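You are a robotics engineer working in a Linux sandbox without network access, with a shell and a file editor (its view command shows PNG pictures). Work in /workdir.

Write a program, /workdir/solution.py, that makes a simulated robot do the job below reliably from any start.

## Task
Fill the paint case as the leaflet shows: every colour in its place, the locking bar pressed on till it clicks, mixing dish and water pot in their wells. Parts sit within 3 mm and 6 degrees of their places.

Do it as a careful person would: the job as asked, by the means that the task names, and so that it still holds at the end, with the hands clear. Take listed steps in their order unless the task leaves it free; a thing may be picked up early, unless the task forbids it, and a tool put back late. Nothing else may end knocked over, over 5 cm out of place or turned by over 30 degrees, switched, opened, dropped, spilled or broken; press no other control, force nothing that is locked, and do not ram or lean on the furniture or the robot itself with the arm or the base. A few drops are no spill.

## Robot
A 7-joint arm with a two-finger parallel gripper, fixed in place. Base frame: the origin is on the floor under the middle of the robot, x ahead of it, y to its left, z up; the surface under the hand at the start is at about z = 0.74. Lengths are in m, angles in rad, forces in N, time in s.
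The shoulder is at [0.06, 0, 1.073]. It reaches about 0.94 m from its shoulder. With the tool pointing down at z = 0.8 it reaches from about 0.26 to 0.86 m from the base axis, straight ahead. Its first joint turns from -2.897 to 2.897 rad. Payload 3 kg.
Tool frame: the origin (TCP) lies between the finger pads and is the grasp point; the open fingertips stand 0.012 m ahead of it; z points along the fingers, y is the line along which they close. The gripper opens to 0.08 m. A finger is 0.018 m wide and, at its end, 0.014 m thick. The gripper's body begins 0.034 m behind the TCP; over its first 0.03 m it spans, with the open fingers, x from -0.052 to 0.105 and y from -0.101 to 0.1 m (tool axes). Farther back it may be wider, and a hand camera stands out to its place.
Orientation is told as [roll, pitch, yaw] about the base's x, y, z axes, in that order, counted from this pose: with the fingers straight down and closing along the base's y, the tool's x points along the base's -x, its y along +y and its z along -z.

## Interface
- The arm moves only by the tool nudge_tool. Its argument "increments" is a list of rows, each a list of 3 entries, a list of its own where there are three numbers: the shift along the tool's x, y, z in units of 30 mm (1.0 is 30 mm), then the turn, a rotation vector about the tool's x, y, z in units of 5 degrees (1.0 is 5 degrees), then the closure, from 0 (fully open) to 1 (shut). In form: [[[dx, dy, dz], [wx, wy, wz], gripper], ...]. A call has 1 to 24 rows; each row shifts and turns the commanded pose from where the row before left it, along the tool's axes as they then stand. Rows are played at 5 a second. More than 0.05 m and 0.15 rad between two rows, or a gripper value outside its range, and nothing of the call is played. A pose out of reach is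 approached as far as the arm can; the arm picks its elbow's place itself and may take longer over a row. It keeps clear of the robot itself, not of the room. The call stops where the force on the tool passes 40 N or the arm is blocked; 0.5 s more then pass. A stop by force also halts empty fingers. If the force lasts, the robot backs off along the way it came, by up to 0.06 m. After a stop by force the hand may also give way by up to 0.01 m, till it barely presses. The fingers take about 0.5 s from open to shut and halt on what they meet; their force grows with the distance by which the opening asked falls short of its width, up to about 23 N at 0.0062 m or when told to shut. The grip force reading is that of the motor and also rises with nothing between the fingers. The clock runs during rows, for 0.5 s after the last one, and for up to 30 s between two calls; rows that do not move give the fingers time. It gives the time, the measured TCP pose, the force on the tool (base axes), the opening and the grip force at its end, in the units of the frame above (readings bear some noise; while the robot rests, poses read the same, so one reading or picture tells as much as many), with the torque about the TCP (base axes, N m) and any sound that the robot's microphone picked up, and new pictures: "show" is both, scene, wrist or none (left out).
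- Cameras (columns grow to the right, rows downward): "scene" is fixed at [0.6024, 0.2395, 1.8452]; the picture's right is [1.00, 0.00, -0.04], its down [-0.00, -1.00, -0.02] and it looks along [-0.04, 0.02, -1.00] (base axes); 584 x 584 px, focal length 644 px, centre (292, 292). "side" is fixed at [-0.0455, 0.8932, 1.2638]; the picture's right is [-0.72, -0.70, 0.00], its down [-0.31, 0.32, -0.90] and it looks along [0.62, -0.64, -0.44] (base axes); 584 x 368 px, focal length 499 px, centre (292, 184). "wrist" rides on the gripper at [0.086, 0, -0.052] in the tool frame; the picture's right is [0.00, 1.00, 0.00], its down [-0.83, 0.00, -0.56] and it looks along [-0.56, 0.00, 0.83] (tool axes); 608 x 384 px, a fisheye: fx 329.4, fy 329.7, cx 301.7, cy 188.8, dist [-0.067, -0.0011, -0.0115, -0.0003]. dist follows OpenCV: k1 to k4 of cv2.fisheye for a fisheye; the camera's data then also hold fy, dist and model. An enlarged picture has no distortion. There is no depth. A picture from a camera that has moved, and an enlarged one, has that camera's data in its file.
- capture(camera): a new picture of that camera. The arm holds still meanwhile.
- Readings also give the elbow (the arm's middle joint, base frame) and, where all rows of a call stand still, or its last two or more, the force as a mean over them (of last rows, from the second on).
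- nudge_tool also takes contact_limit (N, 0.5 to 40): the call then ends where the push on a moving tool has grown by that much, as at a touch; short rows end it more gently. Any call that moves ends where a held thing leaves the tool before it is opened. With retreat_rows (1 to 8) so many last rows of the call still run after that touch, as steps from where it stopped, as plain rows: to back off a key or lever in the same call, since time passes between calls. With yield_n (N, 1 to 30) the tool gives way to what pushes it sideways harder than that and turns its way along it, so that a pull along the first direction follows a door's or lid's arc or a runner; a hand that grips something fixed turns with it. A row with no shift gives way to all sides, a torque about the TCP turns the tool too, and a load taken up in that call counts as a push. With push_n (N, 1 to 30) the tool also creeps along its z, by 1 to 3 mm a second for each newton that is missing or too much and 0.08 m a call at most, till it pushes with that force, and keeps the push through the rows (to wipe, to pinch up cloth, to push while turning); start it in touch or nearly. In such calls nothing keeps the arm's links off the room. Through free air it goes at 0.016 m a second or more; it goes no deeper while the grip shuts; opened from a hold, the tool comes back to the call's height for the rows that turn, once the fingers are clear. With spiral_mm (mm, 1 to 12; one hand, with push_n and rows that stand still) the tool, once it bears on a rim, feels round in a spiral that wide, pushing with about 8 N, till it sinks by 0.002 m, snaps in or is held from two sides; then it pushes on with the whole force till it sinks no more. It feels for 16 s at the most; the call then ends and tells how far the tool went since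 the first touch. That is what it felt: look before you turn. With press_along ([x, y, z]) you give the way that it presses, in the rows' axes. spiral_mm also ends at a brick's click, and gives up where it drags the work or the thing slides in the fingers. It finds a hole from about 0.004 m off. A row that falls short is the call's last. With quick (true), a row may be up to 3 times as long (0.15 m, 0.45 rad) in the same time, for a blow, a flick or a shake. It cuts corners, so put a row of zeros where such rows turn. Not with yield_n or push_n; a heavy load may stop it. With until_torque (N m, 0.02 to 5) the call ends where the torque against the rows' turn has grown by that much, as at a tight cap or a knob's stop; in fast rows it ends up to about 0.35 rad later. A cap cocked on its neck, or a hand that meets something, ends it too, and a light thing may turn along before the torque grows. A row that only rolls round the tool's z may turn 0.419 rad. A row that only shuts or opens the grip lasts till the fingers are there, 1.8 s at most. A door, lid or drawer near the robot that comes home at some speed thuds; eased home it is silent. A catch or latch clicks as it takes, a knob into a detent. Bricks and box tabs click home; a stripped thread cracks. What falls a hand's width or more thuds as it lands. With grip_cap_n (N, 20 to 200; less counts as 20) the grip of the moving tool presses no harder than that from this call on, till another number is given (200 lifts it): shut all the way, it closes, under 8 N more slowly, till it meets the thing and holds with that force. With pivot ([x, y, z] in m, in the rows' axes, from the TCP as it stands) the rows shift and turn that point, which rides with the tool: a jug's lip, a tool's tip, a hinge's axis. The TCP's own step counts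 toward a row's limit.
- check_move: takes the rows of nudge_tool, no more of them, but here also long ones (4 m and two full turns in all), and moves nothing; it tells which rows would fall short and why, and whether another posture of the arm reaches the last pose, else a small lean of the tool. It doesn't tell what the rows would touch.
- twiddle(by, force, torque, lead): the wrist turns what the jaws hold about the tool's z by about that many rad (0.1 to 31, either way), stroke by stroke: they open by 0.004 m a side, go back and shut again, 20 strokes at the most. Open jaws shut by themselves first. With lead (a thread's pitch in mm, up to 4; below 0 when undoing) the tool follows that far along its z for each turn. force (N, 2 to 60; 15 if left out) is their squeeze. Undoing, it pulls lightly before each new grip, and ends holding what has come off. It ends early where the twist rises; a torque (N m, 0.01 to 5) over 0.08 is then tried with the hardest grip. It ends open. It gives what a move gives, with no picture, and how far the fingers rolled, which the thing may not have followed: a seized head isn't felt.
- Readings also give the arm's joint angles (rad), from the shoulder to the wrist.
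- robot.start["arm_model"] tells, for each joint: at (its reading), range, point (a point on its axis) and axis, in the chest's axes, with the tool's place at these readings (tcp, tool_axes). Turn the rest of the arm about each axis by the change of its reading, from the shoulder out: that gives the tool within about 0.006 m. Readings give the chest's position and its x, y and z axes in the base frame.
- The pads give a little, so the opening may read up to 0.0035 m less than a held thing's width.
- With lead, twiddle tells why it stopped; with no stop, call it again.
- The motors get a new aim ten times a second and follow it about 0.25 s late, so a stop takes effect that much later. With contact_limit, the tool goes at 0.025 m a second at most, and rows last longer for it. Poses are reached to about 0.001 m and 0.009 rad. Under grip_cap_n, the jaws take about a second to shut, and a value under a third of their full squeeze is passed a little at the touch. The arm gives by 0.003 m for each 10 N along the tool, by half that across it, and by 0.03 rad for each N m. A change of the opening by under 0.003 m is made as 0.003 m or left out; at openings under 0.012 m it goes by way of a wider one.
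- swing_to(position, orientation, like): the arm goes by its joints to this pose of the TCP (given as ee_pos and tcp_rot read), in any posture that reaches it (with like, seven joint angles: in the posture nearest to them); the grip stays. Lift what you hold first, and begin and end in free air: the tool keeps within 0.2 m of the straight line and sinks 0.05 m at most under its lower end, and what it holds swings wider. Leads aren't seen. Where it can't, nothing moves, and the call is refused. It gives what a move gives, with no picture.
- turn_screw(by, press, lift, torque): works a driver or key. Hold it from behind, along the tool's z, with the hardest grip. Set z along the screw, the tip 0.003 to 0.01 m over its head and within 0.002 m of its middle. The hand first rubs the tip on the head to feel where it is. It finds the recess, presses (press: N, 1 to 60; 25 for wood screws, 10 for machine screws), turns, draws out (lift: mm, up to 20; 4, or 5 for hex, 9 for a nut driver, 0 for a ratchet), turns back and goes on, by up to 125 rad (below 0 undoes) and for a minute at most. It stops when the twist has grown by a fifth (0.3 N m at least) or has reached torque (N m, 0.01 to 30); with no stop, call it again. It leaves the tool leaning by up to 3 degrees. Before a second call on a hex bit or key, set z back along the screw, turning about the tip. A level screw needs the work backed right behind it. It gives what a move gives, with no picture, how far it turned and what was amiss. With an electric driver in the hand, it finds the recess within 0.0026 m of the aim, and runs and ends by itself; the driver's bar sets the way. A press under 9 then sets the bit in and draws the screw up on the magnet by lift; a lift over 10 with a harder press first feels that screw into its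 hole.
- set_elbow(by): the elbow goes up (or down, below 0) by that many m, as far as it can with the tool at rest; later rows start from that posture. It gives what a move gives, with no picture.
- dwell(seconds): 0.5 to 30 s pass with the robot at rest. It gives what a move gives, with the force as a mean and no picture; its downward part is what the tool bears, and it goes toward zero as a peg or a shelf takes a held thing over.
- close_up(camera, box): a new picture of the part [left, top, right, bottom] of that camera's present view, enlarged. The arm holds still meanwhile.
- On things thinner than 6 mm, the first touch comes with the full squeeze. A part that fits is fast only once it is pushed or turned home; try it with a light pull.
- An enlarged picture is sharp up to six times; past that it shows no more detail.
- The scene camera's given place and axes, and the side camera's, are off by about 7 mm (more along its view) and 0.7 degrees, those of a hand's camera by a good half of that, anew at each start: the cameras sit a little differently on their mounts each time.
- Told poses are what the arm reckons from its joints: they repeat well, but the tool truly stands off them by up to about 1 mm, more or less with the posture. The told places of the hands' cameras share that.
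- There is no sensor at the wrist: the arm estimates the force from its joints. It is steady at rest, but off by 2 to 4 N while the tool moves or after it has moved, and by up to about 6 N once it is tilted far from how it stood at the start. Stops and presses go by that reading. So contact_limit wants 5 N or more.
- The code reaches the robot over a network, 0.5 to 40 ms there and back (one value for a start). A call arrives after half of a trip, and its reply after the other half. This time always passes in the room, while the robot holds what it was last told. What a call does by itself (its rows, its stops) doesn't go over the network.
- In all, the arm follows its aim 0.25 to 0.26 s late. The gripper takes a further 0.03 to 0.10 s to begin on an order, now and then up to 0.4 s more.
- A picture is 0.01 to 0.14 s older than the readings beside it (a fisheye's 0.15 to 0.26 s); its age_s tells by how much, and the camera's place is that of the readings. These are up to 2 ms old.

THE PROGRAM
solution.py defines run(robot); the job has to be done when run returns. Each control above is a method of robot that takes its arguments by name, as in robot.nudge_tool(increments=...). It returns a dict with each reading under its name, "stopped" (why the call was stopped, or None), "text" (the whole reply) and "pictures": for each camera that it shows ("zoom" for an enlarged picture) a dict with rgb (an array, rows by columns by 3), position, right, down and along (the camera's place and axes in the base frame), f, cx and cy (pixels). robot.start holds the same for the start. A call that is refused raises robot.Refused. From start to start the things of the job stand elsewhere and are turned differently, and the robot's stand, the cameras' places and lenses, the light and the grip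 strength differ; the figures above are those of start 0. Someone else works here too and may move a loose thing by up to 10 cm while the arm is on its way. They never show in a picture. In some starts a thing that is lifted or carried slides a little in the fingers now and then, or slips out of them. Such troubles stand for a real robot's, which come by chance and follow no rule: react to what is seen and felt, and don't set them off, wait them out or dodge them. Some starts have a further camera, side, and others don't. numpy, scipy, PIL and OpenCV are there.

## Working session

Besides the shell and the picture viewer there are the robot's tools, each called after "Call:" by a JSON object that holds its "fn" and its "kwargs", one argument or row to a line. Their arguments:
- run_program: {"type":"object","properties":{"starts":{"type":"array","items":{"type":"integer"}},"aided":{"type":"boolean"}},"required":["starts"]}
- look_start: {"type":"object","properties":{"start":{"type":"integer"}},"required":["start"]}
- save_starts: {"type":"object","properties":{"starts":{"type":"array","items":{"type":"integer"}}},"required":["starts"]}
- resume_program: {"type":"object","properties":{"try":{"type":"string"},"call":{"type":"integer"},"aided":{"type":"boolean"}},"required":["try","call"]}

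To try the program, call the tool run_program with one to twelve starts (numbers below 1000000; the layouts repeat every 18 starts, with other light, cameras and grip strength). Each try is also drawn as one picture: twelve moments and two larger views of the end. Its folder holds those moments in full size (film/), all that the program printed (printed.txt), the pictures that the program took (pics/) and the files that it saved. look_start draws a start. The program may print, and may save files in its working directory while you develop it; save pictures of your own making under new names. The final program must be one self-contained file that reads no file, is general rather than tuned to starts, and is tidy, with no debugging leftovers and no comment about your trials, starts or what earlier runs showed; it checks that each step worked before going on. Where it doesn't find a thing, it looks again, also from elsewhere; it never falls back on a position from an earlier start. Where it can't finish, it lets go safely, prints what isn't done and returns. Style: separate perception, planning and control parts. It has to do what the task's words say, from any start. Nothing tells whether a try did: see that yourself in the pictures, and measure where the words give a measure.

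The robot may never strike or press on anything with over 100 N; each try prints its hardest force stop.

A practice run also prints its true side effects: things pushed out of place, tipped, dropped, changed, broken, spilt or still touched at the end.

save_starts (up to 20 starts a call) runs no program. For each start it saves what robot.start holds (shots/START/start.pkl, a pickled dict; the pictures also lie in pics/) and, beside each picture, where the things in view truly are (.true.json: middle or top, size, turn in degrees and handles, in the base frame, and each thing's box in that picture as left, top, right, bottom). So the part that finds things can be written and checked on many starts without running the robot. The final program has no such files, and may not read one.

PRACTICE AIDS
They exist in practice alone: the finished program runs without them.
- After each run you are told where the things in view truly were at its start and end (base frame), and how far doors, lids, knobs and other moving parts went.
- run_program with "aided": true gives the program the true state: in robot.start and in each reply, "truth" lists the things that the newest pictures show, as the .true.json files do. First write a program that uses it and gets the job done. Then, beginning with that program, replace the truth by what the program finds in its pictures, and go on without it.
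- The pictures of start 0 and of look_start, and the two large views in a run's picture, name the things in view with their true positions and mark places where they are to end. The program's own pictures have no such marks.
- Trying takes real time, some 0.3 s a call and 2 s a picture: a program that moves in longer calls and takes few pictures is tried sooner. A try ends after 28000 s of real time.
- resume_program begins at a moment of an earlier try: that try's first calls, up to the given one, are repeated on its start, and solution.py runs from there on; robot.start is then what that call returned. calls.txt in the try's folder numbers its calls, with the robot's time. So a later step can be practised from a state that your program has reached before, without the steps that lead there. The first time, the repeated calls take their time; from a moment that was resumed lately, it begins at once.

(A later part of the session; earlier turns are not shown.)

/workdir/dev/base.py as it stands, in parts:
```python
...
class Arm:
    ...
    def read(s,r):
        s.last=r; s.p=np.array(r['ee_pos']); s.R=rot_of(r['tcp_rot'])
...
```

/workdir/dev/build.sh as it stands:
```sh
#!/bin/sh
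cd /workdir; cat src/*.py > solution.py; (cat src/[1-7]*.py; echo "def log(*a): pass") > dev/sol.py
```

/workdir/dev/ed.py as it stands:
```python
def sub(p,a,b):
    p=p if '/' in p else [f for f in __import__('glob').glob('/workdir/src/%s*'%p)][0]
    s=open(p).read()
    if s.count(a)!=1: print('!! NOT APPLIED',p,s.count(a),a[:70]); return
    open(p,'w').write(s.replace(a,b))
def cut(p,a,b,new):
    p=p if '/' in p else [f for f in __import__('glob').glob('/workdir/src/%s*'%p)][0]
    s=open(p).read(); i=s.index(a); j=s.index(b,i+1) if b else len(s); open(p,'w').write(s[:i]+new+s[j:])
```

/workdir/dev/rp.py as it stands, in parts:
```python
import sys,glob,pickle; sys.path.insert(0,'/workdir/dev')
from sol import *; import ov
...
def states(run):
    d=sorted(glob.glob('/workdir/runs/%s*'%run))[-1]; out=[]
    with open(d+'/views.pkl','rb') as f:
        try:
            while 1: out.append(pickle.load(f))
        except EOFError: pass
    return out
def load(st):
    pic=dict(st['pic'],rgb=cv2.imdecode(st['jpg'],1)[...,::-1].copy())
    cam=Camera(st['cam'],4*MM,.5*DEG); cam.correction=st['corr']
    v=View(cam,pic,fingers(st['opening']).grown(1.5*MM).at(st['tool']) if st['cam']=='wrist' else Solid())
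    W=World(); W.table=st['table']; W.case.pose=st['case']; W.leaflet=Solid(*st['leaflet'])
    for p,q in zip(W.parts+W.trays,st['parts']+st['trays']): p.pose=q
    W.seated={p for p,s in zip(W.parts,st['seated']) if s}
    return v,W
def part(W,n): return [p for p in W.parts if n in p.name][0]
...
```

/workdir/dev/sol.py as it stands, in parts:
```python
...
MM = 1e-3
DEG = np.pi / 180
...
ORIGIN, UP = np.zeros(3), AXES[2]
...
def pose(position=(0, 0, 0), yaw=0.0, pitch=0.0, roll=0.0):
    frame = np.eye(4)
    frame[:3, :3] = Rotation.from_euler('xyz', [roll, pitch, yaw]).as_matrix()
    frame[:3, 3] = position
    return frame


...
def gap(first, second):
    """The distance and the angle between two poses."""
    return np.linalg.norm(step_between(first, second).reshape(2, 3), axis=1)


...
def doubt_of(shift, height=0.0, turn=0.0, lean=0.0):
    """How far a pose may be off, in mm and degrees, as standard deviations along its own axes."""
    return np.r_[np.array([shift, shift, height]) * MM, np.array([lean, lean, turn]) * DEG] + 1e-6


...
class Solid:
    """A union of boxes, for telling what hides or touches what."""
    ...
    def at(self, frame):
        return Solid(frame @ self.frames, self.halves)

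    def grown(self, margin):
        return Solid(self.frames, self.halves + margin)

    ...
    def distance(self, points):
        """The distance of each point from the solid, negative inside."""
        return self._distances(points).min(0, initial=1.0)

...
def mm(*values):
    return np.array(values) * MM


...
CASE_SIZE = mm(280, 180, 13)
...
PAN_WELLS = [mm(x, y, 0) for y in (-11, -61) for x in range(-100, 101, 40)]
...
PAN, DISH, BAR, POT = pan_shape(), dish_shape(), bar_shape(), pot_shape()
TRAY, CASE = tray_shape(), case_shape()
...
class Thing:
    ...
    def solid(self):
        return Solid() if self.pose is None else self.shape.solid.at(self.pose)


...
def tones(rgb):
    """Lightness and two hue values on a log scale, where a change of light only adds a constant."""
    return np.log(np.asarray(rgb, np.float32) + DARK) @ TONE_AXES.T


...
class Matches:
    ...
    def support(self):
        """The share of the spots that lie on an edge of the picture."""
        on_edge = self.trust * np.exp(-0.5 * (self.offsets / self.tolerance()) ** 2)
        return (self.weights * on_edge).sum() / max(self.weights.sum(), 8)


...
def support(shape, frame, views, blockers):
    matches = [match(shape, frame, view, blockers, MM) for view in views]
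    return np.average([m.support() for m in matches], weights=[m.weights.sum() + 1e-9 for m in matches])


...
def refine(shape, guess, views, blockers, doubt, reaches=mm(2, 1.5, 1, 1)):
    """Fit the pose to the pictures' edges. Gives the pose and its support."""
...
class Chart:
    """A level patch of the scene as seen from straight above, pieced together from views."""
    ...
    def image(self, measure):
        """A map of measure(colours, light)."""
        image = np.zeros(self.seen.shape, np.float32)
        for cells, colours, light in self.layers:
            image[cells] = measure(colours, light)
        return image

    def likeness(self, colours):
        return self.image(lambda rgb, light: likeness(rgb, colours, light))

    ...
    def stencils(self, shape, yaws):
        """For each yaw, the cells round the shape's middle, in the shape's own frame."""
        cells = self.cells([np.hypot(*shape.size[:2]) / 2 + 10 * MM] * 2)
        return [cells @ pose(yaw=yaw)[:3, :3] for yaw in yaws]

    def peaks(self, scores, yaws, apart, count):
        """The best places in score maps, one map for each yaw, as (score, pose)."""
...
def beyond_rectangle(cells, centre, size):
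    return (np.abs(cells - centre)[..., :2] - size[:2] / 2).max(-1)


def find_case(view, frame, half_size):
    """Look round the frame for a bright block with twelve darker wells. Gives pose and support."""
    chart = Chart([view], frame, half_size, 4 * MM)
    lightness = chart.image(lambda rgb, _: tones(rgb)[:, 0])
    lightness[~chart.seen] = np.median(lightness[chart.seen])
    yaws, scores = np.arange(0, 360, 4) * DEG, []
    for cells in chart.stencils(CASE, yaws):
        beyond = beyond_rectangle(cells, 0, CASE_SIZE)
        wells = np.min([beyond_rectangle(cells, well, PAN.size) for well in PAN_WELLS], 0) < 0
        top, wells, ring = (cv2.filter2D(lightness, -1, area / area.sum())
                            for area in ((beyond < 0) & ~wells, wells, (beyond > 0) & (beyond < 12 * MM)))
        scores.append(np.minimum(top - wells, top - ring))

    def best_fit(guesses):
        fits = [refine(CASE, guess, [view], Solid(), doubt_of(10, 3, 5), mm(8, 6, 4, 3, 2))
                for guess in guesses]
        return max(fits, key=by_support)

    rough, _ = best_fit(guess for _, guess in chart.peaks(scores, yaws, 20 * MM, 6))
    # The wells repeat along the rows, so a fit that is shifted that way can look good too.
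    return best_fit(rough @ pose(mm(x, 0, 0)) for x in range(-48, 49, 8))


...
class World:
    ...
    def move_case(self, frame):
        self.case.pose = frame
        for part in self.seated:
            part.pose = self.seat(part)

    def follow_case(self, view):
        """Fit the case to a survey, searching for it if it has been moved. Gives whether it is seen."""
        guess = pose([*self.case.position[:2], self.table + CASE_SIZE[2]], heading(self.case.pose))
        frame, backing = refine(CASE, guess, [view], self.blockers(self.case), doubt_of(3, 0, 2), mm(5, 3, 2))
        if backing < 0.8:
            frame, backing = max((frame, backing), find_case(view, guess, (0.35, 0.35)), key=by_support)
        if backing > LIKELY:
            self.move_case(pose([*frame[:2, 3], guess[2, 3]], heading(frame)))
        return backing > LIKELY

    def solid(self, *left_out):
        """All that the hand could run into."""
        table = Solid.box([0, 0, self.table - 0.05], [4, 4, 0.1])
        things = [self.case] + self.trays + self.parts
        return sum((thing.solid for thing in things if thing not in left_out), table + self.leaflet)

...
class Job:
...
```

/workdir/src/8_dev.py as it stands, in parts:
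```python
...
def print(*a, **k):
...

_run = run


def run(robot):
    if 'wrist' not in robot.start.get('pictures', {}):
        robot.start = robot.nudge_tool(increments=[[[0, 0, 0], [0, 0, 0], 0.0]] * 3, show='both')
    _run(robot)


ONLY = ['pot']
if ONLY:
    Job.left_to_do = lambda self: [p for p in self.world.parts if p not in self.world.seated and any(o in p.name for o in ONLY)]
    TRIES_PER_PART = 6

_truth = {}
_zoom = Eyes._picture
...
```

```bash
cd /workdir; cat > /tmp/e.py <<'E'
import sys; sys.path.insert(0,'/workdir/dev')
from ed import *
cut('3','def find_case','def likeness','''def find_case(view, frame, half_size, contents=Solid()):
    """Look round the frame for a bright block with twelve darker wells. Gives pose and support.

    The contents, given in the case's frame, hide some of its edges.
    """
    chart = Chart([view], frame, half_size, 4 * MM)
    lightness = chart.image(lambda rgb, _: tones(rgb)[:, 0])
    lightness[~chart.seen] = np.median(lightness[chart.seen])
    yaws, scores = np.arange(0, 360, 4) * DEG, []
    for cells in chart.stencils(CASE, yaws):
        beyond = beyond_rectangle(cells, 0, CASE_SIZE)
        wells = np.min([beyond_rectangle(cells, well, PAN.size) for well in PAN_WELLS], 0) < 0
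        top = (beyond < 0) & ~wells & (contents.distance(cells.reshape(-1, 3) + UP * 0.01) > 0).reshape(wells.shape)
        top, wells, ring = (cv2.filter2D(lightness, -1, area / area.sum())
                            for area in (top, wells, (beyond > 0) & (beyond < 12 * MM)))
        scores.append(np.minimum(top - wells, top - ring))

    def best_fit(guesses):
        fits = [refine(CASE, guess, [view], contents.at(guess), doubt_of(10, 3, 5), mm(8, 6, 4, 3, 2))
                for guess in guesses]
        return max(fits, key=by_support)

    rough, _ = best_fit(guess for _, guess in chart.peaks(scores, yaws, 20 * MM, 6))
    # The wells repeat along the rows, so a fit that is shifted that way can look good too.
    return best_fit(rough @ pose(mm(x, 0, 0)) for x in range(-48, 49, 8))


''')
sub('4','''            frame, backing = max((frame, backing), find_case(view, guess, (0.35, 0.35)), key=by_support)
''','''            contents = sum((part.shape.solid.at(part.seat) for part in self.seated), Solid()).grown(MM)
            frame, backing = max((frame, backing), find_case(view, guess, (0.35, 0.35), contents), key=by_support)
''')
sub('8','''_run = run
''','''_run = run
STATE = None


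def _set_up(self, place):
    w = self.world
    self.eyes.scene.correction, self.eyes.wrist.correction = np.array(STATE['scene']), np.array(STATE['wrist'])
    w.table = STATE['table']
    w.seated = {p for p, s in zip(w.parts, STATE['seated']) if s}
    w.move_case(np.array(STATE['case']))


if STATE:
    Job.set_up = _set_up
''')
E
python /tmp/e.py; cat > dev/state.py <<'E'
"""state.py RUN CLOCK 'names' : embed the world state for a resume; no args clears"""
import sys,re,os; sys.path.insert(0,'/workdir/dev')
from rp import *
st=None; only=[]
if len(sys.argv)>1:
    S=[s for s in states(sys.argv[1]) if s['clock']<=float(sys.argv[2])]; only=sys.argv[3].split(',')
    st=dict({c:[s['corr'] for s in S if s['cam']==c][-1].tolist() for c in('scene','wrist')},table=float(S[-1]['table']),seated=S[-1]['seated'],case=S[-1]['case'].tolist())
p='/workdir/src/8_dev.py'; s=open(p).read()
s=re.sub(r'(?m)^STATE = .*$',lambda m:'STATE = %r'%st,s); s=re.sub(r'(?m)^ONLY = .*$','ONLY = %r'%only,s); open(p,'w').write(s); os.system('sh /workdir/dev/build.sh')
E
sh dev/build.sh; cat > /tmp/t2.py <<'E'
import sys,time; sys.path.insert(0,'/workdir/dev')
from rp import *
for run in ('015_start7','015_start8','015_start14','015_start10'):
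    S=states(run); idx=[i for i,s in enumerate(S) if s['cam']=='scene' and s['pic']['f']<700 and s['table']]
    out=[]
    for n in idx[::4]+idx[-2:]:
        v,W=load(S[n]); true=W.case.pose.copy(); W.move_case(true@pose([.07,-.06,0],.4)); ok=W.follow_case(v)
        out.append((int(sum(S[n]['seated'])),ok and True,round(gap(true,W.case.pose)[0]/MM,1)))
    print(run,*['%d:%s:%.1f'%o for o in out])
E
python /tmp/t2.py; python dev/state.py 016_start9 902 pot
```

```text
015_start7 0:True:0.9 3:True:1.3 6:True:1.0 10:True:2.2 10:True:1.4 10:True:1.4 13:True:2.0 14:True:1.9 15:True:1.9
015_start8
015_start14 0:True:0.6 3:True:0.6 6:True:1.0 10:True:0.8 13:True:1.3 14:True:1.4 15:True:2.0
015_start10 0:True:0.2 4:True:0.9 8:True:0.9 11:True:1.0 15:True:1.7 14:True:0.4 15:True:1.7
```

Call:
{"fn": "resume_program", "kwargs": {
  "try": "016_start9",
  "call": 701,
  "aided": true
}}

```text
start 9: the program ran to its end; ended at 1101 s after 114 calls; force stops 0; side effects: none; picture: runs/019_start9/film.png
truly, at the start (base frame, m): paint case middle [0.599, 0.406, 0.755], turned -46.0 degrees; white paint pan middle [0.732, 0.251, 0.754], turned -46.0 degrees; yellow paint pan middle [0.375, 0.635, 0.754], turned 81.0 degrees; orange paint pan middle [0.709, 0.122, 0.754], turned 83.0 degrees; red paint pan middle [0.358, 0.511, 0.754], turned -99.0 degrees; pink paint pan middle [0.409, 0.6, 0.754], turned 35.0 degrees; purple paint pan middle [0.781, 0.103, 0.754], turned -51.0 degrees; blue paint pan middle [0.682, 0.202, 0.754], turned -53.0 degrees; teal paint pan middle [0.875, 0.139, 0.754], turned -68.0 degrees; green paint pan middle [0.484, 0.598, 0.754], turned -37.0 degrees; brown paint pan middle [0.803, 0.209, 0.754], turned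 29.0 degrees; grey paint pan middle [0.428, 0.654, 0.754], turned -51.0 degrees; black paint pan middle [0.435, 0.548, 0.754], turned -43.0 degrees; mixing dish middle [0.852, 0.272, 0.754], turned -42.0 degrees; water pot middle [0.516, 0.672, 0.771], turned -45.0 degrees; locking bar middle [0.35, 0.682, 0.757], turned 45.0 degrees
truly, at the end (base frame, m): paint case middle [0.599, 0.405, 0.755], turned -46.0 degrees; white paint pan middle [0.522, 0.47, 0.754], turned -46.0 degrees; yellow paint pan middle [0.549, 0.44, 0.754], turned 134.0 degrees; orange paint pan middle [0.577, 0.412, 0.754], turned 134.0 degrees; red paint pan middle [0.604, 0.382, 0.754], turned -46.0 degrees; pink paint pan middle [0.632, 0.354, 0.754], turned -46.0 degrees; purple paint pan middle [0.66, 0.326, 0.754], turned -46.0 degrees; blue paint pan middle [0.485, 0.435, 0.754], turned -46.0 degrees; teal paint pan middle [0.513, 0.406, 0.754], turned -46.0 degrees; green paint pan middle [0.541, 0.378, 0.754], turned -46.0 degrees; brown paint pan middle [0.568, 0.349, 0.754], turned -46.0 degrees; grey paint pan middle [0.596, 0.319, 0.754], turned -47.0 degrees; black paint pan middle [0.624, 0.291, 0.754], turned -46.0 degrees; mixing dish middle [0.605, 0.475, 0.754], turned -46.0 degrees; water pot middle [0.699, 0.377, 0.771], turned 145.0 degrees; locking bar middle [0.573, 0.38, 0.773], turned 134.0 degrees
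water pot: set down on the table
water pot: set down on the table
water pot: it is not where it was
The case is filled and the bar has clicked.
```

```bash
cd /workdir && ls && wc -l src/*.py && cat dev/build.sh
```

```text
dev
mont.py
pics
runs
shots
solution.py
src
start0
v
  160 src/1_geometry.py
  192 src/2_set.py
  386 src/3_perception.py
  189 src/4_world.py
  306 src/5_planning.py
  181 src/6_control.py
  397 src/7_job.py
  124 src/8_dev.py
 1935 total
#!/bin/sh
cd /workdir; cat src/*.py > solution.py; (cat src/[1-7]*.py; echo "def log(*a): pass") > dev/sol.py
```

```bash
cd /workdir && cat src/1_geometry.py src/2_set.py
```

```text
"""Fill the paint case as its leaflet shows.

The program repeats one cycle until every part is seated: survey the table, take the next part of
the leaflet, measure it in the hand, seat it and check it.

Parts of this file: geometry, the set, perception, planning, control, the job.
Lengths are in m, angles in rad, forces in N. Poses are 4 x 4 matrices, in the base frame unless
they are named otherwise.
"""
import itertools
from collections import Counter, defaultdict
from contextlib import suppress
from dataclasses import dataclass

import cv2
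import numpy as np
from scipy.spatial import ConvexHull, cKDTree
from scipy.spatial.transform import Rotation
from scipy.stats import theilslopes

MM = 1e-3
DEG = np.pi / 180
AXES = np.eye(3)
ORIGIN, UP = np.zeros(3), AXES[2]
inv = np.linalg.inv


# ======================================================================================
# Geometry
# ======================================================================================

def pose(position=(0, 0, 0), yaw=0.0, pitch=0.0, roll=0.0):
    frame = np.eye(4)
    frame[:3, :3] = Rotation.from_euler('xyz', [roll, pitch, yaw]).as_matrix()
    frame[:3, 3] = position
    return frame


def twist(steps):
    """Poses from rows of a shift and a rotation vector."""
    steps = np.asarray(steps, float)
    frames = np.broadcast_to(np.eye(4), steps.shape[:-1] + (4, 4)).copy()
    frames[..., :3, :3] = Rotation.from_rotvec(steps[..., 3:]).as_matrix()
    frames[..., :3, 3] = steps[..., :3]
    return frames


def step_between(start, end):
    """The shift and rotation vector, in the axes of start, that lead to end."""
    change = inv(start) @ end
    return np.r_[change[:3, 3], Rotation.from_matrix(change[:3, :3]).as_rotvec()]


def gap(first, second):
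    """The distance and the angle between two poses."""
    return np.linalg.norm(step_between(first, second).reshape(2, 3), axis=1)


def rotate(frames, vectors):
    return vectors @ frames[..., :3, :3].swapaxes(-1, -2)


def apply(frames, points):
    return rotate(frames, points) + frames[..., None, :3, 3]


def raised(frame, height):
    return pose(UP * height) @ frame


def heading(frame):
    return np.arctan2(frame[1, 0], frame[0, 0])


def tilt(frame):
    return np.arccos(np.clip(frame[2, 2], -1, 1))


def wrap(angle):
    return (angle + np.pi) % (2 * np.pi) - np.pi


def dot(first, second):
    return np.einsum('...i,...i->...', first, second)


def unit(vectors):
    return vectors / np.sqrt(dot(vectors, vectors) + 1e-18)[..., None]


def grid(xs, ys, zs):
    return np.array(list(itertools.product(xs, ys, zs)), float)


def doubt_of(shift, height=0.0, turn=0.0, lean=0.0):
    """How far a pose may be off, in mm and degrees, as standard deviations along its own axes."""
    return np.r_[np.array([shift, shift, height]) * MM, np.array([lean, lean, turn]) * DEG] + 1e-6


def level_doubt(frame, shift, turn):
    """The same for a thing that rests on one of its faces, and can only slide and turn there."""
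    return (doubt_of(shift, 0, turn).reshape(2, 3) @ np.abs(frame[:3, :3])).ravel()


class Solid:
    """A union of boxes, for telling what hides or touches what."""

    def __init__(self, frames=(), halves=()):
        self.frames = np.reshape(frames, (-1, 4, 4))
        self.halves = np.reshape(halves, (-1, 3))

    @staticmethod
    def box(centre, size, yaw=0.0):
        return Solid(pose(centre, yaw), np.divide(size, 2))

    @staticmethod
    def drum(centre, diameter, height):
        size = diameter, diameter * np.tan(np.pi / 8), height
        return sum((Solid.box(centre, size, k * np.pi / 4) for k in range(4)), Solid())

    def __add__(self, other):
        return Solid(np.r_[self.frames, other.frames], np.r_[self.halves, other.halves])

    def at(self, frame):
        return Solid(frame @ self.frames, self.halves)

    def grown(self, margin):
        return Solid(self.frames, self.halves + margin)

    def near(self, point, radius):
        keep = self._distances(np.reshape(point, (1, 3)))[:, 0] < radius
        return Solid(self.frames[keep], self.halves[keep])

    def _local(self, points):
        return (points - self.frames[:, None, :3, 3]) @ self.frames[:, :3, :3]

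    def _distances(self, points):
        beyond = np.abs(self._local(points)) - self.halves[:, None]
        outside = np.maximum(beyond, 0)
        return np.sqrt(dot(outside, outside)) + np.minimum(beyond.max(-1), 0)

    def distance(self, points):
        """The distance of each point from the solid, negative inside."""
        return self._distances(points).min(0, initial=1.0)

    def hides(self, eye, points):
        """Whether the solid stands between the eye and each point."""
        start = self._local(eye[None])
        way = self._local(points) - start + 1e-12
        low, high = (-self.halves[:, None] - start) / way, (self.halves[:, None] - start) / way
        enter, leave = np.minimum(low, high).max(-1), np.maximum(low, high).min(-1)
        return (np.maximum(enter, 0) < np.minimum(leave, 1)).any(0)

    def skin(self, spacing):
        """Points spread over the surfaces of the boxes."""
        clouds = []
        for frame, half in zip(self.frames, self.halves):
            cube = grid(*(np.linspace(-1, 1, int(2 * h / spacing) + 2) for h in half))
            clouds.append(apply(frame, cube[np.abs(cube).max(1) == 1] * half))
        return np.vstack(clouds)


# ======================================================================================
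# The set: shapes, colours and the leaflet's order
# ======================================================================================

def edge(point, tangent, face, other_face, radius=0.0, crease=1.0):
    """A spot on an edge between two faces; crease is its weight while both faces are in view."""
    return np.r_[point, tangent, face, other_face, radius, crease]


def spread(length, spacing):
    count = max(2, round(length / spacing))
    return ((np.arange(count) + 0.5) / count - 0.5) * (length - 2 * MM)


def rectangle_edges(centre, size, spacing, outward=1, face=UP, radius=0.0, crease=1.0):
    """The rim of a level face: outward is 1 round a block and -1 round a well."""
    return [edge(centre - face * radius + AXES[k] * along
                 + AXES[1 - k] * side * (size[1 - k] / 2 - radius),
                 AXES[k], face, AXES[1 - k] * side * outward, radius, crease)
            for k in range(2) for side in (-1, 1) for along in spread(size[k], spacing)]


def box_edges(centre, size, spacing, radius=0.0):
    """A block whose edges are rounded to this radius."""
    half = size / 2
    uprights = [edge(centre + (half - radius) * [a, b, 0] + UP * z, UP, AXES[0] * a, AXES[1] * b,
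                     radius, 0)
                for a in (-1, 1) for b in (-1, 1) for z in np.array([-0.3, 0.2, 0.6]) * half[2]]
    top = rectangle_edges(centre + UP * half, size, spacing, 1, UP, radius, 0.15)
    base = rectangle_edges(centre - UP * half, size, spacing, 1, -UP, radius, 0)
    return top + uprights + base


def spoke(angle):
    return np.array([np.cos(angle), np.sin(angle), 0])


def circle_edges(centre, diameter, outward, face=UP, crease=1.0):
    return [edge(centre + spoke(a) * diameter / 2, np.cross(UP, spoke(a)), face,
                 spoke(a) * outward, 0, crease) for a in np.arange(0, 360, 10) * DEG]


def cone_edges(top, foot, height):
    slope = (top - foot) / 2 / height
    return [edge(spoke(a) * ((top + foot) / 4 + slope * z) + UP * z, unit(UP + spoke(a) * slope),
                 spoke(a - 5 * DEG) - UP * slope, spoke(a + 5 * DEG) - UP * slope, 0, 0)
            for a in np.arange(0, 360, 10) * DEG for z in spread(height, 6 * MM)]


@dataclass(eq=False)
class Shape:
    size: np.ndarray
    solid: Solid
    edges: np.ndarray
    turns: int                  # how many turns about its z leave it looking the same
    bright_top: bool = False    # at every edge the top face is the brighter side
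    tumbles: tuple = ()         # pitch and roll, in degrees, of the ways in which it may land

    @property
    def corners(self):
        return grid(*[(-0.5, 0.5)] * 3) * self.size

    @property
    def doubt(self):
        """How far a first guess at its pose may be off; small things may lie aslant."""
        return doubt_of(3, 3, 5, 10) if self.size.max() < 40 * MM else doubt_of(4, 2, 2, 1.5)


def settled(shape, frame):
    """The frame, turned about its middle, once the shape has tipped onto a face."""
    up = frame[2, :3]
    axis = np.argmax(np.abs(up) / shape.size)
    turn, _ = Rotation.align_vectors([UP], [frame[:3, axis] * np.sign(up[axis])])
    rest = frame.copy()
    rest[:3, :3] = turn.as_matrix() @ frame[:3, :3]
    return rest


def tumbled(frame):
    return tilt(frame) > 25 * DEG


def mm(*values):
    return np.array(values) * MM


def pan_shape():
    """The paint stands a little proud of the pan's body."""
    size, body = mm(34, 26, 16), (mm(0, 0, -0.5), mm(34, 26, 15))
    return Shape(size, Solid.box(ORIGIN, size), np.array(box_edges(*body, *mm(4, 1.25))), 2,
                 tumbles=((0, 0), (0, 90), (90, 0), (30, 0), (-30, 0), (0, 40), (0, -40)))


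def dish_shape():
    """The dish stands on a foot that is hidden under its body."""
    size, body = mm(130.8, 50.3, 17), (mm(0, 0, 1.5), mm(130.8, 50.3, 14.3))
    return Shape(size, Solid.box(ORIGIN, size), np.array(box_edges(*body, *mm(8, 1.65))), 2)


def bar_shape():
    strip, handle = (mm(0, 0, -6.8), mm(274, 32.1, 8.4)), (mm(0, 0, 3.5), mm(80, 12.3, 15))
    edges = box_edges(*strip, 12 * MM) + box_edges(*handle, *mm(8, 2))
    return Shape(mm(274, 32, 22), Solid.box(*strip) + Solid.box(*handle), np.array(edges), 2)


def pot_shape():
    edges = (circle_edges(mm(0, 0, 24.3), 50.5 * MM, 1, crease=0.3)
             + circle_edges(mm(0, 0, -25), 44.8 * MM, 1, -UP) + cone_edges(*mm(51.2, 44.8, 50)))
    solid = Solid.drum(mm(0, 0, 12.5), *mm(50, 25)) + Solid.drum(mm(0, 0, -12.5), *mm(46, 25))
    return Shape(mm(50, 50, 50), solid, np.array(edges), 24, tumbles=((25, 0), (-25, 0), (86, 0), (-86, 0)))


def tray_shape():
    board, rail = mm(230, 300, 6), Solid.box(mm(0, 150, 8), mm(234, 10, 22))
    edges = rectangle_edges(mm(0, 0, 3), board, 10 * MM)
    return Shape(board, Solid.box(ORIGIN, board) + rail, np.array(edges), 2)


# The case's frame lies in the middle of its top, x along the rows of wells, y toward the dish.
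CASE_SIZE = mm(280, 180, 13)
WELL_DEPTH = 7 * MM
PAN_WELLS = [mm(x, y, 0) for y in (-11, -61) for x in range(-100, 101, 40)]
DISH_WELL, POT_WELL, STUD_ROW = mm(-45, 53, 0), mm(90, 53, 0), mm(0, -36, 0)


def case_shape():
    edges = rectangle_edges(ORIGIN, CASE_SIZE, 8 * MM)
    edges += rectangle_edges(DISH_WELL, mm(131.5, 51.4), 8 * MM, -1)
    edges += circle_edges(POT_WELL, 46.4 * MM, -1)
    for well in PAN_WELLS:
        edges += rectangle_edges(well, mm(35.1, 27.1), 6 * MM, -1)
    solid = Solid.box(-UP * CASE_SIZE / 2, CASE_SIZE)
    for x in (-130, 0, 130):
        solid += Solid.box(STUD_ROW + mm(x, 0, 8), mm(10, 10, 16))
    return Shape(CASE_SIZE, solid, np.array(edges), 1, bright_top=True)


PAN, DISH, BAR, POT = pan_shape(), dish_shape(), bar_shape(), pot_shape()
TRAY, CASE = tray_shape(), case_shape()

# Colours under a light in which the table shows as TABLE_COLOUR. The pans are in the leaflet's
# order: the row next to the dish from left to right, then the outer row.
PAN_COLOURS = {
    'white': (243, 246, 245), 'yellow': (255, 219, 59), 'orange': (250, 133, 56),
    'red': (217, 69, 62), 'pink': (246, 146, 187), 'purple': (118, 75, 165),
    'blue': (59, 98, 203), 'teal': (53, 162, 171), 'green': (78, 159, 68),
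    'brown': (126, 86, 62), 'grey': (153, 158, 166), 'black': (63, 64, 66)}
TABLE_COLOUR, TRAY_COLOUR, PAPER_COLOUR = (150, 165, 162), (120, 91, 69), (240, 243, 243)


@dataclass(eq=False)
class Thing:
    name: str
    shape: Shape
    colours: list = None
    seat: np.ndarray = None     # where it belongs, in the case's frame
    pose: np.ndarray = None     # None while it is not known

    @property
    def position(self):
        return self.pose[:3, 3]

    @property
    def solid(self):
        return Solid() if self.pose is None else self.shape.solid.at(self.pose)


def leaflet_parts():
    """All parts, in the order in which they are put in."""
    def in_well(shape, well):
        return pose(well + UP * (shape.size[2] / 2 - WELL_DEPTH))

    pans = [Thing(name + ' pan', PAN, [colour], in_well(PAN, well))
            for (name, colour), well in zip(PAN_COLOURS.items(), PAN_WELLS)]
    return pans + [
        Thing('locking bar', BAR, [(73, 77, 83)], pose(STUD_ROW + mm(0, 0, 20))),
        Thing('mixing dish', DISH, [(243, 246, 245), (186, 188, 185)], in_well(DISH, DISH_WELL)),
        Thing('water pot', POT, [(46, 70, 94), (95, 135, 175)], in_well(POT, POT_WELL))]


FINGERTIP = 13 * MM
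HAND_BODY = Solid.box(mm(26.5, 0, -79), mm(157, 202, 90))


def fingers(opening):
    """Both fingers in the tool's frame; they slant outward behind the pads."""
    pieces = [(18, 0, 14, -2, 13), (18, 0, 20, -12, -2), (20, 4, 28, -22, -12), (24, 8, 36, -34, -22)]
    return sum((Solid.box(mm(0, side * (inner + outer) / 2, (back + front) / 2)
                          + AXES[1] * side * opening / 2, mm(width, outer - inner, front - back))
                for width, inner, outer, back, front in pieces for side in (-1, 1)), Solid())
```

```bash
cd /workdir && cat src/3_perception.py
```

```text
# ======================================================================================
# Perception
# ======================================================================================

TONE_AXES = np.array([[0.2, 0.2, 0.2], [0.71, 0, -0.71], [-0.41, 0.82, -0.41]], np.float32)
DARK = 12       # added to all colour values, so that grain in dark parts counts for less
FAINTEST_EDGE, FAINTEST_RIM = 0.025, 0.016
LIKELY = 0.55   # the least support at which a fitted pose is believed
SURE = 0.72     # the same for the case, whose wells repeat


def tones(rgb):
    """Lightness and two hue values on a log scale, where a change of light only adds a constant."""
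    return np.log(np.asarray(rgb, np.float32) + DARK) @ TONE_AXES.T


def sample(image, pixels):
    flat = pixels.reshape(-1, 2).astype(np.float32)
    table = np.pad(flat, ((0, -len(flat) % 512 or 512), (0, 0))).reshape(-1, 512, 2)
    values = cv2.remap(image, table, None, cv2.INTER_LINEAR, borderMode=cv2.BORDER_REPLICATE)
    return values.reshape(-1, 3)[:len(flat)].reshape(pixels.shape[:-1] + (3,))


def told_frame(picture):
    axes = np.array([picture['right'], picture['down'], picture['along']]).T
    frame = pose(picture['position'])
    frame[:3, :3] = Rotation.from_matrix(axes).as_matrix()
    return frame


class Camera:
    """What is known of how a camera truly sits, relative to its told place."""

    def __init__(self, name, shift, turn):
        self.name = name
        self.doubt = np.repeat([shift, turn], 3)
        self.correction = np.eye(4)


class View:
    """A picture without distortion; hand is the part of the robot that may be in the way."""

    def __init__(self, camera, picture, hand=Solid()):
        self.camera, self.hand = camera, hand
        self.told = told_frame(picture)
        self.focal = picture['f']
        self.centre = np.array([picture['cx'], picture['cy']]) - 0.5
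        self.rgb = cv2.GaussianBlur(picture['rgb'].astype(np.float32), (0, 0), 0.7)
        self.tones = tones(self.rgb)
        self.light = np.ones(3)

    @property
    def frame(self):
        return self.told @ self.camera.correction

    def project(self, points):
        frame = self.frame
        local = (points - frame[:3, 3]) @ frame[:3, :3]
        return self.focal * local[..., :2] / np.maximum(local[..., 2:], MM) + self.centre

    def frames(self, pixels, margin=3):
        return ((pixels > margin) & (pixels < np.array(self.rgb.shape[1::-1]) - 1 - margin)).all(-1)

    def shows(self, points, blockers=Solid()):
        shown = self.frames(self.project(points))
        shown[shown] = ~(blockers + self.hand).hides(self.frame[:3, 3], points[shown])
        return shown

    def colours_at(self, points, blockers=Solid()):
        return sample(self.rgb, self.project(points[self.shows(points, blockers)]))

    def gauge_light(self, table_points):
        """Take the gain of each colour channel from spots of bare table."""
        colours = self.colours_at(table_points)
        if len(colours):
            self.light = np.median(colours, 0) / TABLE_COLOUR


# ---------------------------------------------------------------------- fitting edges

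def outline(shape, frames, view):
    """The shape's edge spots at these poses: points, directions across the edge, weights."""
    points = apply(frames, shape.edges[:, 0:3])
    tangent, face, other = (rotate(frames, shape.edges[:, k:k + 3]) for k in (3, 6, 9))
    radius, crease = shape.edges[:, 12:13], shape.edges[:, 13]
    ray = points - view.frame[:3, 3]
    facing = (dot(face, ray) < 0).astype(int) + (dot(other, ray) < 0)
    across = unit(np.cross(tangent, ray))
    across *= np.sign(dot(across, face + other))[..., None]
    points = points + radius * np.where((facing == 1)[..., None], across, unit(face + other))
    if shape.bright_top:
        across *= -np.sign(dot(across, other))[..., None]
    return points, tangent, across, np.choose(facing, [0, 1, crease])


def contrast(shape, difference):
    if shape.bright_top:
        return np.maximum(difference[..., 0], 0)
    return np.sqrt(dot(difference, difference))


def rough_scores(shape, frames, views, blur):
    """How well each pose puts its edges within blur of changes in colour."""
    total = weight = 1e-9
    for view in views:
        points, _, across, weights = outline(shape, frames, view)
        outer, inner = view.project(points + across * blur), view.project(points - across * blur)
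        step = contrast(shape, sample(view.tones, outer) - sample(view.tones, inner))
        weights = weights * view.frames(outer)
        total = total + (weights * step / (step + 0.15)).sum(-1)
        weight = weight + weights.sum(-1)
    return total / weight


def search(shape, guess, views, doubt):
    """Narrow a cloud of poses round the guess down to the one that suits the pictures."""
    random = np.random.default_rng(0)
    best, mean, deviation = np.zeros(6), np.zeros(6), np.array(doubt)
    for blur in mm(2.5, 1.8, 1.3, 1.0, 0.7):
        steps = np.vstack([best, mean + deviation * random.standard_normal((300, 6))])
        scores = rough_scores(shape, guess @ twist(steps), views, blur)
        scores -= 0.002 * ((steps / doubt) ** 2).sum(1)
        elite = steps[np.argsort(-scores)[:25]]
        best, mean, deviation = elite[0], elite.mean(0), 1.2 * elite.std(0)
    return guess @ twist(best)


@dataclass
class Matches:
    """Edge spots of a model and the picture's edges next to them."""
    points: np.ndarray
    across: np.ndarray
    offsets: np.ndarray     # from the spot to the picture's edge, along across
    pixel: np.ndarray       # the size of a pixel there
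    trust: np.ndarray       # 0 to 1: how clear the picture's edge is
    weights: np.ndarray

    def slopes(self, frame):
        """How the spots move across their edges with a step in this frame."""
        turning = np.cross(self.points - frame[:3, 3], self.across)
        return np.c_[self.across @ frame[:3, :3], turning @ frame[:3, :3]]

    def tolerance(self):
        return np.maximum(1.2 * self.pixel, 0.4 * MM)

    def support(self):
        """The share of the spots that lie on an edge of the picture."""
        on_edge = self.trust * np.exp(-0.5 * (self.offsets / self.tolerance()) ** 2)
        return (self.weights * on_edge).sum() / max(self.weights.sum(), 8)


def match(shape, frame, view, blockers, reach):
    """Look for the picture's edge within reach of each edge spot that is in sight."""
    points, tangent, across, weights = outline(shape, frame, view)
    keep = weights > 0
    keep[keep] = view.shows(points[keep], blockers + shape.solid.at(frame).grown(-2.2 * MM))
    points, tangent, across, weights = points[keep], tangent[keep], across[keep], weights[keep]

    pixels = view.project(points)
    along = unit(view.project(points + tangent * 1e-4) - pixels)
    normal = along[:, ::-1] * [-1, 1]
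    scale = dot(view.project(points + across * 1e-4) - pixels, normal) / 1e-4
    normal, pixel = normal * np.sign(scale)[:, None], 1 / np.maximum(np.abs(scale), 1)

    stride = np.maximum(reach / pixel, 3) / 10
    ticks = np.arange(-12, 13)
    lines = pixels[:, None] + (stride[:, None] * ticks)[..., None] * normal[:, None]
    profile = np.mean([sample(view.rgb, lines + k * along[:, None]) for k in (-2, 0, 2)], 0)
    profile = profile / (profile.mean(1, keepdims=True) + DARK) @ TONE_AXES.T
    step = contrast(shape, profile[:, 4:] + profile[:, 3:-1] - profile[:, 1:-3] - profile[:, :-4]) / 2
    crest = (step[:, 1:-1] >= step[:, :-2]) & (step[:, 1:-1] > step[:, 2:])
    peak = 1 + np.argmax(crest * step[:, 1:-1] * np.exp(-(ticks[3:-3] / 10) ** 2), axis=1)
    before, top, after = (step[np.arange(len(peak)), peak + k] for k in (-1, 0, 1))
    fraction = np.clip(0.5 * (after - before) / np.maximum(2 * top - before - after, 1e-9), -1, 1)
    trust = crest.any(1) * top ** 4 / (top ** 4 + FAINTEST_EDGE ** 4)
    return Matches(points, across, (peak - 10 + fraction) * stride * pixel, pixel, trust, weights)


def robust_step(slopes, matches, reach, doubt, drift):
    """The step that brings the spots onto their edges, held back by a prior of this doubt."""
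    offsets = np.concatenate([m.offsets for m in matches])
    noise = np.concatenate([np.maximum(0.5 * m.tolerance(), reach / 5) for m in matches])
    weights = np.concatenate([m.weights * m.trust for m in matches]) / noise ** 2
    step = np.zeros(len(doubt))
    for softness in (4, 2, 1, 1):
        misfit = (offsets - slopes @ step) / (softness * noise)
        weighted = slopes.T * (weights / (1 + misfit ** 2))
        step = np.linalg.solve(weighted @ slopes + np.diag(doubt ** -2),
                               weighted @ offsets - drift / doubt ** 2)
    return step


def support(shape, frame, views, blockers):
    matches = [match(shape, frame, view, blockers, MM) for view in views]
    return np.average([m.support() for m in matches], weights=[m.weights.sum() + 1e-9 for m in matches])


def convincing(backing, colour):
    """Whether a fit is believed. Faint edges will do where the colour is plainly the right one."""
    return backing > LIKELY and colour > 0.3 or backing > 0.3 and colour > 0.8


def by_support(fit):
    return fit[1]


def refine(shape, guess, views, blockers, doubt, reaches=mm(2, 1.5, 1, 1)):
    """Fit the pose to the pictures' edges. Gives the pose and its support."""
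    frame = guess
    for reach in reaches:
        matches = [match(shape, frame, view, blockers, reach) for view in views]
        slopes = np.vstack([m.slopes(frame) for m in matches])
        frame = frame @ twist(robust_step(slopes, matches, reach, doubt, step_between(guess, frame)))
    return frame, support(shape, frame, views, blockers)


def fit_held(shape, tool, hold, view, square):
    """Fit a held part, which may have slid or swung between the pads. Gives pose and support.

    Edges behind the part can mislead, so a slide is believed only if it fits clearly better.
    """
    fits = []
    for slide, handicap in ((0.7, 0), (2.5, 0.15), (6, 0.2)):
        swing = 1 + 2 * slide * PAN.size[0] / shape.size.max()
        in_tool = np.array([mm(slide, 1, slide), np.array([1 if square else 8, swing, 1]) * DEG])
        doubt = np.sqrt(in_tool ** 2 @ hold[:3, :3] ** 2).ravel()
        guess = search(shape, tool @ hold, [view], doubt) if handicap else tool @ hold
        frame, backing = refine(shape, guess, [view], Solid(), doubt, mm(1.3, 1, 1, 1))
        fits.append((frame, backing - handicap))
    return max(fits, key=by_support)


def rim_relief(frame, view):
    """How much the shading varies where the rim round a pan's paint would be. None if it can't tell."""
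    facing = unit(view.frame[:3, 3] - frame[:3, 3]) @ frame[:3, 2]
    reliefs, colours = [], []
    for axis, side in itertools.product(range(2), (-1, 1)):
        half = PAN.size[[axis, 1 - axis]] / 2
        strip = grid(np.linspace(-1, 1, 30) * (half[0] - 5 * MM),
                     side * (half[1] - np.linspace(2, 4, 11) * MM), mm(7.5))
        pixels = view.project(apply(frame, strip[:, [axis, 1 - axis, 2]])).reshape(30, 11, 2)
        reliefs.append(np.ptp(sample(view.tones, pixels)[..., 0].mean(0)))
        colours.append(sample(view.rgb, pixels))
    burnt_out = np.median(colours) > 248
    return None if facing < 0.55 or burnt_out else np.sort(reliefs)[1:].mean()


def paint_side_up(frame, views):
    """A pan's pose with its z through the paint; the underside is plain and has no rim."""
    def evidence(side):
        reliefs = [rim_relief(side, view) for view in views]
        return max((relief - FAINTEST_RIM for relief in reliefs if relief is not None), default=0)

    return max((frame, frame @ pose(roll=np.pi)), key=evidence)


def reconcile(camera, views, sightings):
    """Shift the camera on its mount so that the poses seen in the views agree. Gives that pose."""
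    terms = [np.c_[AXES, -view.frame[:3, :3]] for view in views] + [np.c_[0 * AXES, 0.2 * AXES]]
    places = [frame[:3, 3] for frame in sightings] + [ORIGIN]
    position, shift = np.linalg.lstsq(np.vstack(terms), np.concatenate(places))[0].reshape(2, 3)
    camera.correction = camera.correction @ pose(shift)
    return pose(position, heading(sightings[0]))


def calibrate(camera, case, views, blockers, case_doubt):
    """Fit the camera's mount and the case's pose together. Gives the pose and the worst support."""
    frame = case
    doubt = np.r_[case_doubt, camera.doubt]
    for reach in mm(6, 4, 3, 2, 1.5, 1, 1):
        matches = [match(CASE, frame, view, blockers, reach) for view in views]
        slopes = np.vstack([np.c_[m.slopes(frame), -m.slopes(v.frame)] for m, v in zip(matches, views)])
        drift = np.r_[step_between(case, frame), step_between(np.eye(4), camera.correction)]
        step = robust_step(slopes, matches, reach, doubt, drift)
        frame, camera.correction = frame @ twist(step[:6]), camera.correction @ twist(step[6:])
    return frame, min(refine(CASE, frame, [view], blockers, doubt_of(1, 1))[1] for view in views)


# ---------------------------------------------------------------------- finding things

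class Chart:
    """A level patch of the scene as seen from straight above, pieced together from views."""

    def __init__(self, views, frame, half_size, cell):
        self.frame, self.cell = frame, cell
        self.local = self.cells(half_size)
        self.points = apply(frame, self.local.reshape(-1, 3)).reshape(self.local.shape)
        self.layers = []
        self.seen = np.zeros(self.local.shape[:2], bool)
        for view in sorted(views, key=lambda view: -view.focal):
            cells = view.shows(self.points.reshape(-1, 3)).reshape(self.seen.shape) & ~self.seen
            self.layers.append((cells, sample(view.rgb, view.project(self.points[cells])), view.light))
            self.seen |= cells

    def image(self, measure):
        """A map of measure(colours, light)."""
        image = np.zeros(self.seen.shape, np.float32)
        for cells, colours, light in self.layers:
            image[cells] = measure(colours, light)
        return image

    def likeness(self, colours):
        return self.image(lambda rgb, light: likeness(rgb, colours, light))

    def cells(self, half_size):
        xs, ys = (np.arange(-n, n + 1) * self.cell for n in np.ceil(np.divide(half_size, self.cell)))
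        return np.stack(np.meshgrid(xs, ys, [0.0]), -1)[:, :, 0]

    def stencils(self, shape, yaws):
        """For each yaw, the cells round the shape's middle, in the shape's own frame."""
        cells = self.cells([np.hypot(*shape.size[:2]) / 2 + 10 * MM] * 2)
        return [cells @ pose(yaw=yaw)[:3, :3] for yaw in yaws]

    def peaks(self, scores, yaws, apart, count):
        """The best places in score maps, one map for each yaw, as (score, pose)."""
        best, which = np.max(scores, 0), np.argmax(scores, 0)
        for _ in range(count):
            cell = np.unravel_index(best.argmax(), best.shape)
            yield float(best[cell]), self.frame @ pose(self.local[cell], yaws[which[cell]])
            best[np.linalg.norm(self.local - self.local[cell], axis=-1) < apart] = -1


def beyond_rectangle(cells, centre, size):
    return (np.abs(cells - centre)[..., :2] - size[:2] / 2).max(-1)


def find_case(view, frame, half_size, contents=Solid()):
    """Look round the frame for a bright block with twelve darker wells. Gives pose and support.

    The contents, given in the case's frame, hide some of its edges.
    """
    chart = Chart([view], frame, half_size, 4 * MM)
    lightness = chart.image(lambda rgb, _: tones(rgb)[:, 0])
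    lightness[~chart.seen] = np.median(lightness[chart.seen])
    yaws, scores = np.arange(0, 360, 4) * DEG, []
    for cells in chart.stencils(CASE, yaws):
        beyond = beyond_rectangle(cells, 0, CASE_SIZE)
        wells = np.min([beyond_rectangle(cells, well, PAN.size) for well in PAN_WELLS], 0) < 0
        top = (beyond < 0) & ~wells & (contents.distance(cells.reshape(-1, 3) + UP * 0.01) > 0).reshape(wells.shape)
        top, wells, ring = (cv2.filter2D(lightness, -1, area / area.sum())
                            for area in (top, wells, (beyond > 0) & (beyond < 12 * MM)))
        scores.append(np.minimum(top - wells, top - ring))

    def best_fit(guesses):
        fits = [refine(CASE, guess, [view], contents.at(guess), doubt_of(10, 3, 5), mm(8, 6, 4, 3, 2))
                for guess in guesses]
        return max(fits, key=by_support)

    rough, _ = best_fit(guess for _, guess in chart.peaks(scores, yaws, 20 * MM, 6))
    # The wells repeat along the rows, so a fit that is shifted that way can look good too.
    return best_fit(rough @ pose(mm(x, 0, 0)) for x in range(-48, 49, 8))


def likeness(rgb, colours, light):
    """0 to 1: how much each pixel looks like one of the colours, and not like table or tray.

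    Gloss and overexposure wash a colour out, so its strength may vary more than its hue.
    """
    seen = tones(rgb)

    def fit(colour, exposure=1.0):
        hue = tones(colour)[1:]
        strength, (cos, sin) = np.linalg.norm(hue), unit(hue + 1e-6)
        axes = np.array([[1, 0, 0], [0, cos, sin], [0, -sin, cos]])
        spreads = [0.16, 0.03 + 0.3 * strength ** 2, 0.03 + 0.07 * strength]
        miss = (seen - tones(np.minimum(exposure * light * colour, 255))) @ axes.T / spreads
        return np.exp(-0.5 * dot(miss, miss))

    own = np.max([fit(colour, exposure) for colour in colours for exposure in (0.93, 1)], 0)
    rivals = [fit(colour) for colour in (TABLE_COLOUR, TRAY_COLOUR) if colour not in colours]
    return own ** 2 / (own ** 2 + np.max(rivals, 0) ** 2 + 0.02)


def blob_candidates(chart, shape, image, count):
    """Places where the image is high within the shape's footprint and low round it."""
    yaws = np.arange(0, 360 / shape.turns, 15 if shape.size.max() < 0.1 else 4) * DEG
    scores = []
    for cells in chart.stencils(shape, yaws):
        beyond = beyond_rectangle(cells, 0, shape.size)
        if shape is POT:
            beyond = np.linalg.norm(cells, axis=-1) - shape.size[0] / 2
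        inside, ring = beyond < 0, (beyond > 2 * MM) & (beyond < 10 * MM)
        scores.append(cv2.filter2D(image, -1, inside / inside.sum() - 0.7 * ring / ring.sum()))
    return list(chart.peaks(scores, yaws, shape.size[1], count))
```

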